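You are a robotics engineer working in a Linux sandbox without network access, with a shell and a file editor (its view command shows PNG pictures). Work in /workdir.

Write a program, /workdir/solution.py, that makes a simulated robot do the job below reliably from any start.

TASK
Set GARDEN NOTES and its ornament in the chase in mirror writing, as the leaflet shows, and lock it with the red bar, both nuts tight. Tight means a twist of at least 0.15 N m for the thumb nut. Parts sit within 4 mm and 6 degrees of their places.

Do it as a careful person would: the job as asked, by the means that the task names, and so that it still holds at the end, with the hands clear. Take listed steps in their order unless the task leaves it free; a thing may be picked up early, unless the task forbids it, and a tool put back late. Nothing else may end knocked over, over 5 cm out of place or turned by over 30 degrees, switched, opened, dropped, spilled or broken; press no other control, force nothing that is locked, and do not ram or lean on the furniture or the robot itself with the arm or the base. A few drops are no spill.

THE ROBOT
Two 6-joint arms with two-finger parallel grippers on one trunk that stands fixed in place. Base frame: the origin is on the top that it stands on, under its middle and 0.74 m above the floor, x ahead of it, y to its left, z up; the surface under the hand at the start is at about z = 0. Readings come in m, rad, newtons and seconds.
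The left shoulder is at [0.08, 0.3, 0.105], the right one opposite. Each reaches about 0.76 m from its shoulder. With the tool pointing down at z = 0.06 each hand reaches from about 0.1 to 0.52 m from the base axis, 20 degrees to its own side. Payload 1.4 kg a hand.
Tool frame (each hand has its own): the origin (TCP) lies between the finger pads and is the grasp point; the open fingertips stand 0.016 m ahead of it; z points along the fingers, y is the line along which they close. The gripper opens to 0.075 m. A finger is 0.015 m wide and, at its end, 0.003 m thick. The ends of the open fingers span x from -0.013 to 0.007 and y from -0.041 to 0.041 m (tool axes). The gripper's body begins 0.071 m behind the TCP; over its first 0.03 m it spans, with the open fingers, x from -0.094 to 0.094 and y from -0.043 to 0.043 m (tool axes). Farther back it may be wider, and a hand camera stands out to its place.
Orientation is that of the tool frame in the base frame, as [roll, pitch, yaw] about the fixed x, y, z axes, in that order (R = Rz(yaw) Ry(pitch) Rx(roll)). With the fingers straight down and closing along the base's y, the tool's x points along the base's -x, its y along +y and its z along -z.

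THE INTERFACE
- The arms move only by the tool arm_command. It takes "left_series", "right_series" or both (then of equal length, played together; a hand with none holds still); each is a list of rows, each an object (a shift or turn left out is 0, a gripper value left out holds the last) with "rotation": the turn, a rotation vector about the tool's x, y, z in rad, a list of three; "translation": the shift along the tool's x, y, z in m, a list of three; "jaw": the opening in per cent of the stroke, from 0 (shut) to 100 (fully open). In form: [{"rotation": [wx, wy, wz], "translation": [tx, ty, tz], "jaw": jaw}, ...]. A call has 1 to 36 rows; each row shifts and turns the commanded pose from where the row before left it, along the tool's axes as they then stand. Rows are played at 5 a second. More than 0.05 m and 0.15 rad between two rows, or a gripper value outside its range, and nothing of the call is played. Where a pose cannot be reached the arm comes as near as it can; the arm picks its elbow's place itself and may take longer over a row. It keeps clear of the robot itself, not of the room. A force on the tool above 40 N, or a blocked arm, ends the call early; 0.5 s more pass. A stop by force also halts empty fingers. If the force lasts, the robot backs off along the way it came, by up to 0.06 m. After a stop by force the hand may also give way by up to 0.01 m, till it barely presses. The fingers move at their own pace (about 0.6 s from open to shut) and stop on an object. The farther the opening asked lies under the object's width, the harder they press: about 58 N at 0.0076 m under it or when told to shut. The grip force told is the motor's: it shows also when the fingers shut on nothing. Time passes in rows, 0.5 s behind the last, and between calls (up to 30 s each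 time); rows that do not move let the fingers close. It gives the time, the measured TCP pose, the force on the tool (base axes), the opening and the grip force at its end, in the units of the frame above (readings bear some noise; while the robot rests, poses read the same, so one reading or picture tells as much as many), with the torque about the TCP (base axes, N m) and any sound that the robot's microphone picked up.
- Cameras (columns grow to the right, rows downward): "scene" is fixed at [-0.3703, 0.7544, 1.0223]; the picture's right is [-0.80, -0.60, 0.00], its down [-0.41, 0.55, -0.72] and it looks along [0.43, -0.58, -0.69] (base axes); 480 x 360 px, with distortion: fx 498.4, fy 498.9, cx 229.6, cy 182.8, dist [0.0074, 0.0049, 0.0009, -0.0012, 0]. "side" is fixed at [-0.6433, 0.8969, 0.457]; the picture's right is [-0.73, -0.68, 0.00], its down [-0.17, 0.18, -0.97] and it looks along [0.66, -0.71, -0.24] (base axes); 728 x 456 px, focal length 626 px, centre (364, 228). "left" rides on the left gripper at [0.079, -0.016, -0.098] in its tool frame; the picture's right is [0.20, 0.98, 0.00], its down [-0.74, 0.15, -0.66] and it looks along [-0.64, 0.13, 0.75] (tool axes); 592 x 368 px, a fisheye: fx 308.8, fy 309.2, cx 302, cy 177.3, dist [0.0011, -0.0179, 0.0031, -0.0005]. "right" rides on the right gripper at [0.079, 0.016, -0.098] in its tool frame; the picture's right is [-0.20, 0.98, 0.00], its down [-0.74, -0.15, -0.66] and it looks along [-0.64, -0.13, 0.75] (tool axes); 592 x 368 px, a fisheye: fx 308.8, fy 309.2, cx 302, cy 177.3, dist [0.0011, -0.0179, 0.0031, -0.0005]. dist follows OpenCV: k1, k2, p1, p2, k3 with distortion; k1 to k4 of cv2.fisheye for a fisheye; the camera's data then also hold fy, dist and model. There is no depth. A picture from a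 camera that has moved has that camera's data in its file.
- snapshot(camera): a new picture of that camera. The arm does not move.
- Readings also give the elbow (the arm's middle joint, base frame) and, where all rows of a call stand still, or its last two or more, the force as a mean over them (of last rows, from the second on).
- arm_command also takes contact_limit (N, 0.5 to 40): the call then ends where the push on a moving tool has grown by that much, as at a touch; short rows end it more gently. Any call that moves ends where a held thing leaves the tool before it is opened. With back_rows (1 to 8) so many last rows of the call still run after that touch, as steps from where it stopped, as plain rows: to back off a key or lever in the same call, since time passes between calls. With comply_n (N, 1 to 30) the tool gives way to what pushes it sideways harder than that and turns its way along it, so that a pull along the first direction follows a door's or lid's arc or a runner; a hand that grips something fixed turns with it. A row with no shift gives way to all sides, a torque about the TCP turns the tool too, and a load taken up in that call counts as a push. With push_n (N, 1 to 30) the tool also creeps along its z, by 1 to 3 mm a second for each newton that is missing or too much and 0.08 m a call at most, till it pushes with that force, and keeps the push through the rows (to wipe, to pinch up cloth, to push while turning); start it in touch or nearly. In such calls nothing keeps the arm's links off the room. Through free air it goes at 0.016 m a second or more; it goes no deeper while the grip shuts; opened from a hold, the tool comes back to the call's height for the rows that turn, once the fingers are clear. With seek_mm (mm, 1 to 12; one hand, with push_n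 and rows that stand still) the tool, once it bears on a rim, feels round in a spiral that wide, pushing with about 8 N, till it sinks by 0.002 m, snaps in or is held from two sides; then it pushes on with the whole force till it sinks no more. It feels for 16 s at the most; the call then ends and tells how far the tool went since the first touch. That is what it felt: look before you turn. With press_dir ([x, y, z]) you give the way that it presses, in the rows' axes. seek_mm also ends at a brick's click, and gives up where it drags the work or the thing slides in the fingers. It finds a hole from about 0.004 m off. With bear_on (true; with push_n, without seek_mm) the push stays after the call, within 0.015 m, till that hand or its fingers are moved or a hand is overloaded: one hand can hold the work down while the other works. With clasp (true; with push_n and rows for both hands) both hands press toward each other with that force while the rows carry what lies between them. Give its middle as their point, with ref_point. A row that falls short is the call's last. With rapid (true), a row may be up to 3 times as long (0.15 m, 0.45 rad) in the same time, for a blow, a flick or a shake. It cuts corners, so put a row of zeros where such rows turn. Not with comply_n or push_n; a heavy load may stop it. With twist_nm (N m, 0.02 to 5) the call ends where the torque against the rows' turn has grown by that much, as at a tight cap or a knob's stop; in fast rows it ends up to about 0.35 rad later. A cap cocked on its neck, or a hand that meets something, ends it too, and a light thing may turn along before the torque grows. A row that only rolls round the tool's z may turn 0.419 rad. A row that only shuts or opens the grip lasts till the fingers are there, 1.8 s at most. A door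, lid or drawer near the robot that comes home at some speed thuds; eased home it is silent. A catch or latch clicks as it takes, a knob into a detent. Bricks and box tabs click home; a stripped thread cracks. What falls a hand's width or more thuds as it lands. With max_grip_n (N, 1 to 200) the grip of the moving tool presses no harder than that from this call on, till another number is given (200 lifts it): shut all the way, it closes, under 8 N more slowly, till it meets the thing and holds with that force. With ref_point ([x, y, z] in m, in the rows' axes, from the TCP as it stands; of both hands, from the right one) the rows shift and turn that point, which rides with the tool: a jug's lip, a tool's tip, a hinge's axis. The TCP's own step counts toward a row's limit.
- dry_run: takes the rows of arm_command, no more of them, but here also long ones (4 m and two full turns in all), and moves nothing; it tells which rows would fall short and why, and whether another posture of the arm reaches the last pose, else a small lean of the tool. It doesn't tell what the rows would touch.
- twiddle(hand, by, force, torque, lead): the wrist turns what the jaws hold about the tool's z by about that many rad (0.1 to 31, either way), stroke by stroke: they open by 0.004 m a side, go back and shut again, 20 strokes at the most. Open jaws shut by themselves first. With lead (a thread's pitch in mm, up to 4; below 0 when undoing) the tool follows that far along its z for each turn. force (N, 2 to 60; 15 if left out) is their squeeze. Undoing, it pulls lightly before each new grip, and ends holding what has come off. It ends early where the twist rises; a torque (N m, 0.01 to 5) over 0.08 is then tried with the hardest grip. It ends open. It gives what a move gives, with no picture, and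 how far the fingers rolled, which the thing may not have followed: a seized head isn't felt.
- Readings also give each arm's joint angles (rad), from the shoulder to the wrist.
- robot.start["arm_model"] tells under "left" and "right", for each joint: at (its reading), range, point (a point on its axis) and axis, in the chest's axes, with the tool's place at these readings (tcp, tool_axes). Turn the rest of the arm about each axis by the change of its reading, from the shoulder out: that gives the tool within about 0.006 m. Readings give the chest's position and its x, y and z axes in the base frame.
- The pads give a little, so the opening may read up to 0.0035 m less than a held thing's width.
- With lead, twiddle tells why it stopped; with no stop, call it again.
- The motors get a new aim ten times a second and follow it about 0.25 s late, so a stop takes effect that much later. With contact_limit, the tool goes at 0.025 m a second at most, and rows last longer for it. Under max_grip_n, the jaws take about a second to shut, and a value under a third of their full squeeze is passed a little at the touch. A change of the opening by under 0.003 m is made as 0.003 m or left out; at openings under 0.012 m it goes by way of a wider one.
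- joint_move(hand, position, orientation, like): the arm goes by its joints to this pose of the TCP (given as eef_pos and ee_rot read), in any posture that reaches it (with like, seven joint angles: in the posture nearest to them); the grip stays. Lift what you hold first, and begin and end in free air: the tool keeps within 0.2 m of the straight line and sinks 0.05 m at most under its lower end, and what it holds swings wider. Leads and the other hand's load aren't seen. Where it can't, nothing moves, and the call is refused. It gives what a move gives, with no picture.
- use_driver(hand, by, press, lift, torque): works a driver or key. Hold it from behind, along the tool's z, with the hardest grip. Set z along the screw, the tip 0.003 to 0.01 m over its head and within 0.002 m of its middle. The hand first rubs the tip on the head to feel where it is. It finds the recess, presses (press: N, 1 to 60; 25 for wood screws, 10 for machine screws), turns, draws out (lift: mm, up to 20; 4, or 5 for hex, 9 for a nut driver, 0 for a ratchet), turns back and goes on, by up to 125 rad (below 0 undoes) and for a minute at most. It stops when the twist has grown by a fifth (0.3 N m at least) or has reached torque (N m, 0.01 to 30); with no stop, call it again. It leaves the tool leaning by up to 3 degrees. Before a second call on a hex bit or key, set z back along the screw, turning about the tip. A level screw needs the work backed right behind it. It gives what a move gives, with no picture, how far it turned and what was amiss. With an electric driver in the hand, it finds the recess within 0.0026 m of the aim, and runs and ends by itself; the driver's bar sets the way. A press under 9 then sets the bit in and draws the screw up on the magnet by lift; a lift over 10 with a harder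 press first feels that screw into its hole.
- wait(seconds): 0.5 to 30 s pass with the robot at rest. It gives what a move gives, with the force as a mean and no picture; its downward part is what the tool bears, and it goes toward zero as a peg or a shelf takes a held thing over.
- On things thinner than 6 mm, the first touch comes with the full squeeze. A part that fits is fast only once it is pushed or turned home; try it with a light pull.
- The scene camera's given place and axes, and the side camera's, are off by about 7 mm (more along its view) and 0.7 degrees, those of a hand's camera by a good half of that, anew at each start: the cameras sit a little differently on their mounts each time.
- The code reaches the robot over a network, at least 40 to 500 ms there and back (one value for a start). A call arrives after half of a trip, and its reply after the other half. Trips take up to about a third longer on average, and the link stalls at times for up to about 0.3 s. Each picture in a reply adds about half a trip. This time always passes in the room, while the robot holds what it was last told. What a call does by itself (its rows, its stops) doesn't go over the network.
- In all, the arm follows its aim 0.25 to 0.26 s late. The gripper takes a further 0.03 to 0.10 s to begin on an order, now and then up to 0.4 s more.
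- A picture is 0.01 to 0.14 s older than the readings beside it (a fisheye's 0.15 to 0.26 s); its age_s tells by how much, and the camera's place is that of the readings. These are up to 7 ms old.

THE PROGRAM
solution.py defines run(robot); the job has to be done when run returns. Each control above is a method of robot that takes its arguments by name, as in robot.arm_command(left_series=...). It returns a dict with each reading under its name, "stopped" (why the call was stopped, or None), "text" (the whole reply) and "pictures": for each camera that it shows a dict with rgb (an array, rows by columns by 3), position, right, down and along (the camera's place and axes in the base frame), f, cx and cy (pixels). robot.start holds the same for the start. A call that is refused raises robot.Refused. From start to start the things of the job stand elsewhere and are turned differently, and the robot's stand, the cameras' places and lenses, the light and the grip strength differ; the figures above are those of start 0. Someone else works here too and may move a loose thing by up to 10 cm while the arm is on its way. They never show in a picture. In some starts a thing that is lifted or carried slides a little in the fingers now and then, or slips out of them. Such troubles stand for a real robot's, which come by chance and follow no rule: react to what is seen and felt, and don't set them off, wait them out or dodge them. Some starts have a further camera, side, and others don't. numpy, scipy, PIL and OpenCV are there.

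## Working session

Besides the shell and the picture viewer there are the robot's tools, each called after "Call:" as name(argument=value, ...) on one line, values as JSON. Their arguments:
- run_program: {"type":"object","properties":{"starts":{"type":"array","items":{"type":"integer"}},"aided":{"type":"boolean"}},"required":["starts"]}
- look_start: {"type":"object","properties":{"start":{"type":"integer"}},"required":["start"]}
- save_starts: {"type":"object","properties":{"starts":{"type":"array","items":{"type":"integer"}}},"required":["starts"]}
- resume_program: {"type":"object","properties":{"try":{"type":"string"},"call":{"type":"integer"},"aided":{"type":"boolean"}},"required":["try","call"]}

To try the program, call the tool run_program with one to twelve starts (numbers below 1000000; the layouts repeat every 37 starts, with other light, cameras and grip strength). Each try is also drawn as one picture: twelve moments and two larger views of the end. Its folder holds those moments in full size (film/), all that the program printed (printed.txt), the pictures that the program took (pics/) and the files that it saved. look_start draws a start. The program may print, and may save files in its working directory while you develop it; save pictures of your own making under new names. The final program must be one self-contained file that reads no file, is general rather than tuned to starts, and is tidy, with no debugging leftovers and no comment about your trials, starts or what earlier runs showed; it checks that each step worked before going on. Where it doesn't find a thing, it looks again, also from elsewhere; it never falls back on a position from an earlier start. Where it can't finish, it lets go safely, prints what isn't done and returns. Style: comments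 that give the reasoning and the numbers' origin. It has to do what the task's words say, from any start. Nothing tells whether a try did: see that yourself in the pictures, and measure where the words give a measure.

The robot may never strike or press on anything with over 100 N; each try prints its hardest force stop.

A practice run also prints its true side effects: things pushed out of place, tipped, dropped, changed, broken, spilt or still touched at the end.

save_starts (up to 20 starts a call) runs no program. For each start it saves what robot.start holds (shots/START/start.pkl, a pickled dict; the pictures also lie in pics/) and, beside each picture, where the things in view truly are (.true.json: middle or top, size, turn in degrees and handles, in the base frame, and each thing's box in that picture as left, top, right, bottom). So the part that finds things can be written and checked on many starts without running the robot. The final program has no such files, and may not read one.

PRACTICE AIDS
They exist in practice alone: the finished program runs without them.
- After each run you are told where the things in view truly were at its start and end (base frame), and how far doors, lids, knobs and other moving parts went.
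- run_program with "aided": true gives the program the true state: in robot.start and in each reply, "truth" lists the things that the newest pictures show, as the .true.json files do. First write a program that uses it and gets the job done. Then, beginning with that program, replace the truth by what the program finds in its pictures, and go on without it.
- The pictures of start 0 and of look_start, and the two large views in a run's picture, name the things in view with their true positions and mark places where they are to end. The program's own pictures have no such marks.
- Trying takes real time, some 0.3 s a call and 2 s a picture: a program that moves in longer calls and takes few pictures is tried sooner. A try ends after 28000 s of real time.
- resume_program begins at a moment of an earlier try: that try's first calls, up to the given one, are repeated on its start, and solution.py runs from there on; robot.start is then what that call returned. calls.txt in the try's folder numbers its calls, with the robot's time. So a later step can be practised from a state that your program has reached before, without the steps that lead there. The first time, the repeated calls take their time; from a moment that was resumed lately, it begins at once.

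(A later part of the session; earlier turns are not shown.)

```bash
cd /workdir; ls -la . src dev; wc -l src/*.py; cat dev/build.sh
```

```text
.:
total 96
drwxr-xr-x  9 agent agent  4096 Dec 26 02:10 .
drwxr-xr-x 22 root  root   4096 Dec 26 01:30 ..
drwxr-xr-x  2 agent agent  4096 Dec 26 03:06 dev
drwxr-xr-x  2 agent agent  4096 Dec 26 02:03 keep
drwxr-xr-x  2 agent agent  4096 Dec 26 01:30 pics
drwxr-xr-x 27 agent agent  4096 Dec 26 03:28 runs
drwxr-xr-x 39 agent agent  4096 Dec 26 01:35 shots
-rw-r--r--  1 agent agent 54547 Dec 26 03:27 solution.py
drwxr-xr-x  2 agent agent  4096 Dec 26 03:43 src
drwxr-xr-x  3 agent agent  4096 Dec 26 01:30 start0

dev:
total 124
drwxr-xr-x 2 agent agent 4096 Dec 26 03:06 .
drwxr-xr-x 9 agent agent 4096 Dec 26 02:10 ..
-rw-r--r-- 1 agent agent 2227 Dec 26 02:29 S.py
-rw-r--r-- 1 agent agent 1544 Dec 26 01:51 boot.py
-rw-r--r-- 1 agent agent  373 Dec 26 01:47 boxfit.py
-rwxr-xr-x 1 agent agent  114 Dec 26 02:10 build.sh
-rw-r--r-- 1 agent agent  845 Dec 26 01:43 cam.py
-rw-r--r-- 1 agent agent  819 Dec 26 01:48 data.py
-rw-r--r-- 1 agent agent 5107 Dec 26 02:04 fing.py
-rw-r--r-- 1 agent agent 7731 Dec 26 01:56 geo.py
-rw-r--r-- 1 agent agent 2154 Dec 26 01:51 glyph0.py
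-rw-r--r-- 1 agent agent 1659 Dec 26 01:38 k.py
-rw-r--r-- 1 agent agent 2849 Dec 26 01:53 kfit.py
-rw-r--r-- 1 agent agent  883 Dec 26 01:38 kin0.py
-rw-r--r-- 1 agent agent 1024 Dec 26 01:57 prof.py
-rw-r--r-- 1 agent agent 2549 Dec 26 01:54 reinit.py
-rw-r--r-- 1 agent agent 1562 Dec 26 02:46 shape.py
-rw-r--r-- 1 agent agent 1473 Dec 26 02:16 t_sight.py
-rw-r--r-- 1 agent agent 7231 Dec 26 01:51 v0.py
-rw-r--r-- 1 agent agent 2978 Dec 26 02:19 x1.py
-rw-r--r-- 1 agent agent 1374 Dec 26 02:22 x2.py
-rw-r--r-- 1 agent agent 2379 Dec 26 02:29 x3.py
-rw-r--r-- 1 agent agent 2800 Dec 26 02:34 x4.py
-rw-r--r-- 1 agent agent 2220 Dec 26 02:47 x5.py
-rw-r--r-- 1 agent agent 1598 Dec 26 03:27 x6.py
-rw-r--r-- 1 agent agent 1769 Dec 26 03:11 x7.py
-rw-r--r-- 1 agent agent 6034 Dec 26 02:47 xlib.py

src:
total 88
drwxr-xr-x 2 agent agent  4096 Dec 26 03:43 .
drwxr-xr-x 9 agent agent  4096 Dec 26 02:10 ..
-rw-r--r-- 1 agent agent  1902 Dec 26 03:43 a_head.py
-rw-r--r-- 1 agent agent  2565 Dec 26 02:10 b_glyphs.py
-rw-r--r-- 1 agent agent  5293 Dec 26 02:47 c_parts.py
-rw-r--r-- 1 agent agent  6555 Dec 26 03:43 d_kin.py
-rw-r--r-- 1 agent agent  8016 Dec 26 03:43 e_view.py
-rw-r--r-- 1 agent agent  9986 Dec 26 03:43 f_world.py
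-rw-r--r-- 1 agent agent  6625 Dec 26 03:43 g_find.py
-rw-r--r-- 1 agent agent  5242 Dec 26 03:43 h_move.py
-rw-r--r-- 1 agent agent  7095 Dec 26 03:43 i_look.py
-rw-r--r-- 1 agent agent 10132 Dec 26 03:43 j_plan.py
   77 src/a_head.py
   31 src/b_glyphs.py
   98 src/c_parts.py
  127 src/d_kin.py
  139 src/e_view.py
  200 src/f_world.py
  119 src/g_find.py
  112 src/h_move.py
  141 src/i_look.py
  183 src/j_plan.py
 1227 total
#!/bin/bash
# usage: build.sh [extra files appended]  -> solution.py
cd /workdir; cat src/*.py "$@" > solution.py
```

```bash
cd /workdir; cat src/a_head.py src/c_parts.py src/d_kin.py; head -c 1500 src/b_glyphs.py
```

```text
"""Set GARDEN NOTES and its leaf in the chase in mirror writing and lock it with the red bar.

The hands lie centimetres and degrees from where they are read, while a row of type has 2 mm of play.
So every hand picture is matched against models of the parts, and one filter learns from it both where
the parts are and how each arm errs. The last millimetre is left to the walls and the neighbours.

Lengths are in m and angles in rad, except in tables marked mm. A pose is a 4 x 4 matrix.
"""
import functools
import itertools
from collections import namedtuple

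import cv2
import numpy as np
from scipy.spatial.transform import Rotation

MM = 1e-3
DEG = np.pi / 180
X, Y, Z = range(3)


class Trouble(Exception):
    """A step has not worked."""


# ---------------------------------------------------------------- poses

def shift(x=0.0, y=0.0, z=0.0):
    pose = np.eye(4)
    pose[:3, 3] = x, y, z
    return pose


def turn(axis, angle):
    pose = np.eye(4)
    i, j = (axis + 1) % 3, (axis + 2) % 3
    pose[i, i] = pose[j, j] = np.cos(angle)
    pose[j, i] = np.sin(angle)
    pose[i, j] = -pose[j, i]
    return pose


def pose_of(step):
    """The pose for a shift and a rotation vector."""
    pose = shift(*step[:3])
    pose[:3, :3] = cv2.Rodrigues(np.array(step[3:], float))[0]
    return pose


def step_of(pose):
    """The shift and the rotation vector of a pose."""
    return np.r_[pose[:3, 3], Rotation.from_matrix(pose[:3, :3]).as_rotvec()]


def inverse(pose):
    back = np.eye(4)
    back[:3, :3] = pose[:3, :3].T
    back[:3, 3] = -pose[:3, 3] @ pose[:3, :3]
    return back


def apply(pose, points):
    return points @ pose[:3, :3].T + pose[:3, 3]


def yaw_of(pose):
    return np.arctan2(pose[1, 0], pose[0, 0])


def wrap(angle, period=2 * np.pi):
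    return (angle + period / 2) % period - period / 2


def length(vectors):
    return np.linalg.norm(vectors, axis=-1)


WIDTH = dict(N=32, E=20, D=26, R=24, A=30, G=27, leaf=35, S=21, T=23, O=29)
BLOCK_LENGTH, BLOCK_BODY, BLOCK_TOP = 34, 20.4, 23.3
STICK_LENGTH, STICK_WIDTH, STICK_TOP = 160, 21, 12.8
BAR_WIDTH, BAR_TOP, BAR_HOLE = 24, 9.8, 3.4
NUT_RADIUS, NUT_BOSS, NUT_TOP, NUT_HOLE = 11, 3.2, 12, 3.1
# The chase, from its middle: outer half sizes, inner faces of the side and head walls, where the side walls end.
CHASE_X, CHASE_Y, SIDE, HEAD, WALL_END = 91, 85.2, 80.9, 75.1, -56
FLOOR, WALL_TOP = 7.6, 17.2
STUD_X, STUD_Y, STUD_RADIUS, STUD_TOP = 55, -69, 3, 26.6

TABLE, WOOD, INK, STICK, RED, BRASS, PLATE, WALL, HOLE, OTHER = range(10)

# Pictures are balanced so that the table is grey. For each pair of materials (inside an outline, outside it),
# the mix of R, G, B that is higher inside. Mixes of colour, not of brightness, are blind to shadows and gloss.
YELLOWER, BRIGHTER, REDDER = np.array([3, 0, -2.1]), np.array([0.5, 0.5, 0.5]), np.array([1, -1.8, 0.3])
CONTRAST = np.zeros((10, 10, 3))
CONTRAST[np.ix_((INK, PLATE, WALL), (TABLE, WOOD, STICK))] = -YELLOWER
CONTRAST[np.ix_((WOOD, STICK, BRASS), (PLATE, WALL))] = YELLOWER
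CONTRAST[np.ix_((INK, WALL), (PLATE,))] = -BRIGHTER
CONTRAST[STICK, TABLE] = 3.3, -3.7, 0
CONTRAST[RED, (TABLE, PLATE)] = REDDER
CONTRAST[RED, STICK] = 0.5, -2.5, 1.5
CONTRAST[BRASS, TABLE] = 0.5, 0.8, -1.8
CONTRAST[BRASS, RED] = 0, 1.8, -1.5
CONTRAST[HOLE, (RED, BRASS)] = -1.5, 0, 0


def rectangle(x0, x1, y0, y1):
    return np.array([(x1, y1), (x0, y1), (x0, y0), (x1, y0)], float)


def circle(x, y, radius, corners=20):
    angles = np.arange(corners) * 2 * np.pi / corners
    return np.c_[x + radius * np.cos(angles), y + radius * np.sin(angles)]


class Prism:
    """An upright solid of one material, given in mm, with a point every so often along its outline."""

    def __init__(self, loops, foot, top, material, spacing):
        self.loops, self.material = loops, material
        starts = np.vstack(loops)
        sides = np.vstack([np.roll(loop, -1, 0) for loop in loops]) - starts
        self.low, self.high = np.r_[starts.min(0), foot] * MM, np.r_[starts.max(0), top] * MM
        self.plan = None
        if len(starts) > 4:
            self.plan = np.zeros(np.ceil(np.ptp(starts, axis=0) * 5)[::-1].astype(int) + 2, np.uint8)
            cv2.fillPoly(self.plan, [np.int32((loop - starts.min(0)) * 80) for loop in loops], 1, shift=4)
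        counts = np.ceil(length(sides) / spacing).astype(int)
        self.side = np.repeat(np.arange(len(starts)), counts)
        self.share = np.concatenate([(np.arange(n) + 0.5) / n for n in counts])
        self.outline = (starts[self.side] + sides[self.side] * self.share[:, None]) * MM
        self.tangent = (sides / length(sides)[:, None])[self.side]
        self.quarter = np.rint(np.arctan2(*self.tangent.T) / (np.pi / 2)) % 4

    def silhouette(self, eye):
        """Outline points and tangents: at the foot where the side faces the eye, else at the top."""
        facing = ((eye[:2] - self.outline) * self.tangent[:, ::-1]) @ [1, -1] > 0
        height = np.where(facing, self.low[Z], self.high[Z])
        return np.c_[self.outline, height], np.c_[self.tangent, 0 * height]

    def hit(self, eye, rays):
        """How far each ray runs till it meets the prism."""
        a, b = (self.low - eye) / rays, (self.high - eye) / rays
        enter, leave = np.minimum(a, b).max(1), np.maximum(a, b).min(1)
        reach = np.where((0 < enter) & (enter < leave), enter, np.inf)
        k = np.flatnonzero(reach < np.inf)
        if self.plan is not None and len(k):
            steps = np.linspace(enter[k], leave[k], 7).T
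            cells = np.rint((eye[:2] + steps[..., None] * rays[k, None, :2] - self.low[:2]) * 5000).astype(int)
            reach[k] = np.where(self.plan[cells[..., 1], cells[..., 0]], steps, np.inf).min(1)
        return reach


def make_shapes():
    shapes = {}
    for kind, width in WIDTH.items():
        loops = [np.array([p.split(",") for p in loop.split()], float) for loop in GLYPHS[kind].split("|")]
        body = rectangle(-width / 2, width / 2, -BLOCK_LENGTH / 2, BLOCK_LENGTH / 2)
        shapes[kind] = [Prism([body], 0, BLOCK_BODY, WOOD, 3), Prism(loops, BLOCK_BODY, BLOCK_TOP, INK, 1.5)]
    half = STICK_LENGTH / 2
    shapes["stick"] = [Prism([rectangle(-half, half, -STICK_WIDTH / 2, STICK_WIDTH / 2)], 0, STICK_TOP, STICK, 3)]
    shapes["bar"] = [Prism([rectangle(-half, half, -BAR_WIDTH / 2, BAR_WIDTH / 2)], 0, BAR_TOP, RED, 3)]
    shapes["bar"] += [Prism([circle(x, 0, BAR_HOLE, 12)], BAR_TOP, BAR_TOP + 0.01, HOLE, 3) for x in (-STUD_X, STUD_X)]
    shapes["nut"] = [Prism([circle(0, 0, NUT_RADIUS, 28)], NUT_BOSS, NUT_TOP, BRASS, 3),
                     Prism([circle(0, 0, NUT_HOLE, 12)], NUT_TOP, NUT_TOP + 0.01, HOLE, 3)]
    walls = [(-CHASE_X, -SIDE, WALL_END, CHASE_Y), (SIDE, CHASE_X, WALL_END, CHASE_Y), (-SIDE, SIDE, HEAD, CHASE_Y)]
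    shapes["chase"] = [Prism([rectangle(-CHASE_X, CHASE_X, -CHASE_Y, CHASE_Y)], 0, FLOOR, PLATE, 4)]
    shapes["chase"] += [Prism([rectangle(*wall)], FLOOR, WALL_TOP, WALL, 4) for wall in walls]
    return shapes


SHAPES = make_shapes()
# The turn after which a part is the same again.
PERIOD = {kind: np.pi if kind in ("N", "O", "stick", "bar") else 2 * np.pi for kind in SHAPES}
PERIOD["nut"] = DEG


# ---------------------------------------------------------------- the arms (from robot.start["arm_model"])

AXES = Z, Y, Y, Y, X, Z
LINKS = [shift(0.02, 0, 0), shift(0, 0, 0.264), shift(-0.06, 0, 0.245), shift(0, 0, 0.074), shift(),
         shift(0.044, 0, 0.1663)]
# The elbow is kept from stretching out (0.24), where it would hardly move the hand any more.
LOWEST = np.array([-2.58, -1.535, 0.5, -1.535, -1.535, -2.059])
HIGHEST = np.array([2.58, 2.059, 3.054, 1.535, 1.535, 2.059])
DOWN = turn(Y, np.pi)

# A finger as cross-sections (mm, fitted to its outline in the hand pictures): z, x from and to, y from and to,
# with y counted from the pad.
FINGER = np.array([[16, 0.2, 5.3, 0.3, 0.3], [15.6, -4.5, 6.7, 0.2, 2.7], [1.8, -16.7, 6.7, 0.1, 5.1],
                   [-12, -29.3, 6.8, 0.9, 7.5], [-21.7, -38, 7, 1.5, 11.4], [-43.7, -57.6, 7, 2.8, 20.6],
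                   [-54, -56.6, 7, 2.4, 24.8]]) * MM
TIP = 0.016
STROKE = 0.075


def chain(joints):
    """The frames of the six joints and of the tool, from the arm's foot."""
    frames = [np.eye(4)]
    for axis, angle, link in zip(AXES, joints, LINKS):
        frames.append(frames[-1] @ turn(axis, angle) @ link)
    return frames


def solve_joints(tool):
    """The joint angles for a tool pose from the arm's foot, elbow up, limits aside."""
    wrist = tool[:3, 3] - tool[:3, :3] @ LINKS[5][:3, 3]
    heading = np.arctan2(wrist[Y], wrist[X])
    m = turn(Z, -heading) @ tool
    pitch = np.arctan2(m[0, 2], m[2, 2]) % (2 * np.pi)
    out = np.hypot(wrist[X], wrist[Y]) - LINKS[0][X, 3] - LINKS[3][Z, 3] * np.sin(pitch)
    up = wrist[Z] - LINKS[3][Z, 3] * np.cos(pitch)
    upper, fore, crook = LINKS[1][Z, 3], length(LINKS[2][:3, 3]), np.arctan2(-LINKS[2][X, 3], LINKS[2][Z, 3])
    cosine = max(-1, min(1, (out ** 2 + up ** 2 - upper ** 2 - fore ** 2) / (2 * upper * fore)))
    bend = np.arccos(cosine)
    shoulder = np.arctan2(out, up) - np.arctan2(fore * np.sin(bend), upper + fore * cosine)
    return np.array([heading, shoulder, bend + crook, pitch - shoulder - bend - crook,
                     -np.arcsin(np.clip(m[1, 2], -1, 1)), np.arctan2(m[1, 0], m[1, 1])])


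def leeway(joints):
    """How far each joint is from its nearer limit."""
    return np.minimum(joints - LOWEST, HIGHEST - joints)


def weight_torques(frames):
    """The torques of the links' weights; rough masses will do, as each joint's give is learnt."""
    points = np.array([frame[:3, 3] for frame in frames])
    middles, masses = (points[1:-1] + points[2:]) / 2, np.array([1.5, 1.0, 0.5, 0.4, 0.75])
    torques = np.zeros(6)
    for j in range(1, 6):
        lever = masses[j - 1:] @ (middles[j - 1:] - points[j])
        torques[j] = 9.81 * (lever[X] * frames[j][Y, AXES[j]] - lever[Y] * frames[j][X, AXES[j]])
    return torques


def finger_corners(width):
    """Both fingers' cross-sections in the tool frame: finger, section, corner, xyz."""
    z, x0, x1, y0, y1 = FINGER.T
    return np.array([np.stack([np.c_[x, side * (width / 2 + y), z] for x, y in ((x0, y0), (x1, y0), (x1, y1), (x0, y1))], 1)
                     for side in (-1, 1)])


class ArmModel:
    """Where an arm's hand truly is, for what its motors read."""

    # The errors and how large each may be. The task gives 2 to 6 degrees and some millimetres in all. The slack is
    # what the rest can't explain, and holds only near the posture where it was seen. Blur shifts edges (pixels).
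    OFFSET, GIVE, FOOT, TOOL, SLACK, BLUR = slice(0, 6), slice(6, 12), slice(12, 18), slice(18, 24), slice(24, 30), 30
    SPREAD = np.r_[[0.02] * 3, [0.04] * 3, [0.005] * 3, [0.02] * 3, [0.01] * 5, 0.001,
                   [0.002] * 3, [0.007] * 3, [0.001] * 3, [0.005] * 3, 0.2]

    def __init__(self, name):
        self.name, self.sign = name, 1 if name == "right" else -1
        self.foot = shift(0.06, -0.3 * self.sign, 0.105)
        self.errors = np.zeros(len(self.SPREAD))
        # The camera's nominal place and axes, as the task gives them; the fingers' outline corrects them.
        along = np.array([-0.643, -0.133 * self.sign, 0.754])
        right = np.array([-0.203 * self.sign, 0.979, 0])
        self.mount = shift(0.0787, 0.0162 * self.sign, -0.0981)
        self.mount[:3, :3] = Rotation.from_matrix(np.c_[right, np.cross(along, right), along]).as_matrix()
        self.joints, self.width, self.seen_at = np.zeros(6), STROKE, np.zeros(6)

    def read(self, reply):
        angles = reply[self.name + "_joint angles"]
        self.joints = np.array([self.sign * angles[0], angles[1], angles[3], angles[4],
                                self.sign * (angles[5] - np.pi / 2), self.sign * angles[6]])
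        self.width = reply[self.name + "_gripper_width"]

    def nudge(self, step):
        self.errors = self.errors + step

    def tool_at(self, joints, errors=None):
        e = self.errors if errors is None else errors
        true = joints + e[self.OFFSET] + e[self.GIVE] * weight_torques(chain(joints))
        return self.foot @ pose_of(e[self.FOOT]) @ chain(true)[-1] @ pose_of(e[self.TOOL] + e[self.SLACK])

    def joints_for(self, tool):
        """What the motors must read for a true tool pose."""
        e = self.errors
        true = solve_joints(inverse(self.foot @ pose_of(e[self.FOOT])) @ tool @ inverse(pose_of(e[self.TOOL] + e[self.SLACK])))
        joints = true - e[self.OFFSET]
        return joints - e[self.GIVE] * weight_torques(chain(joints))

    @property
    def pose(self):
        return self.tool_at(self.joints)

    def sensitivity(self):
        """How the tool moves, in its own frame, with each error."""
        back = inverse(self.pose)
        return np.array([step_of(back @ self.tool_at(self.joints, self.errors + 1e-5 * e)) * 1e5
                         for e in np.eye(len(self.errors))]).T

    def balls(self, joints):
        """The arm as balls (x, y, z, radius): foot, links, the gripper's body, camera and fingers."""
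        points = np.array([frame[:3, 3] for frame in chain(joints + self.errors[self.OFFSET])]) + self.foot[:3, 3]
        links = [np.linspace(a, b, 6) for a, b in ((points[0] * [1, 1, 0.2], points[1]), points[1:3], points[2:4])]
        hand = np.array([(-44, 0, -166, 45), (-44, 0, -115, 45), (-60, 0, -85, 45), (0, 0, -85, 45), (50, 0, -95, 40),
                         (85, 16 * self.sign, -110, 30), (-25, 30, -50, 35), (-25, -30, -50, 35), (-5, 0, -15, 30)]) * MM
        return np.vstack([np.c_[np.vstack(links), np.full(18, 0.05)],
                          np.c_[apply(self.tool_at(joints), hand[:, :3]), hand[:, 3]]])


# ---------------------------------------------------------------- the parts (mm, measured in hand pictures)

# Outlines of the raised faces as seen from above, x right and y to the head: anticlockwise, holes after a bar.
GLYPHS = {
    "E": "8.5,15.4 -8.3,15.6 -8.3,8.1 1.8,8.1 2,3.7 -6.8,3.7 -6.9,-3.3 1.6,-3.4 2.1,-8.1 -8.4,-8.1 "
         "-8.4,-15.5 8.6,-15.6",
    "T": "9.9,15.8 -9.9,15.8 -10,7.8 -3.4,7.8 -3.3,-14.8 3.2,-15.2 3.3,7.7 10,7.7",
    "N": "14.6,15.7 6,15.2 -5.9,0.4 -5.8,15.6 -14.4,15.7 -14.4,-15.5 -6.1,-15.1 5.9,-0.6 5.7,-15.3 "
         "14.5,-15.4",
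    "A": "4.8,15.1 -4.7,15.5 -13.7,-15.2 -5.5,-15 -3.8,-11.2 3.7,-11 5.5,-14.8 13.6,-15.7 | 0.3,6.2 3,-3.8 "
         "-3.2,-3.7",
    "O": "13.3,0 12.9,4.8 11.3,8.4 9.6,11.3 7,13.4 3.9,14.7 0,15.3 -4,14.8 -7.2,13.6 -9.6,11.5 -11.5,8.5 "
         "-12.5,4.7 -13.2,0 -12.6,-4.8 -11.6,-8.5 -9.6,-11.5 -7.1,-13.6 -4,-14.7 0,-15.2 4,-14.8 7,-13.5 "
         "9.5,-11.2 11.5,-8.5 12.9,-4.8 | 5,0 4.7,-3.6 3.8,-6.1 2.2,-7.5 -0.1,-8.1 -2.3,-7.6 -3.8,-6.2 "
         "-4.7,-3.6 -5.2,0 -5,3.7 -3.8,6.1 -2.2,7.5 0,8 2.3,7.5 4.1,6.3 4.7,3.6",
    "D": "11.6,15.4 0.9,15.4 -2.9,15 -5.9,13.5 -8.4,11.4 -9.9,8.3 -10.9,4.6 -11.4,0.1 -10.9,-4.6 -10,-8.3 "
         "-8.5,-11.4 -6,-13.6 -3,-15 1,-15.5 11.3,-15.4 | 3.8,7.8 3.7,-7.7 1.1,-7.8 -0.7,-7.2 -2.3,-5.9 "
         "-3.4,-3.6 -3.6,0 -3.3,3.6 -2.4,6.1 -0.9,7.5 1,7.9",
    "G": "-0.2,15.5 -4.2,14.9 -7.8,13.3 -10.4,10.4 -11.7,6.8 -11.9,4 -5.7,3.9 -4.1,6.7 -2.4,7.9 -0.7,8.2 "
         "
```

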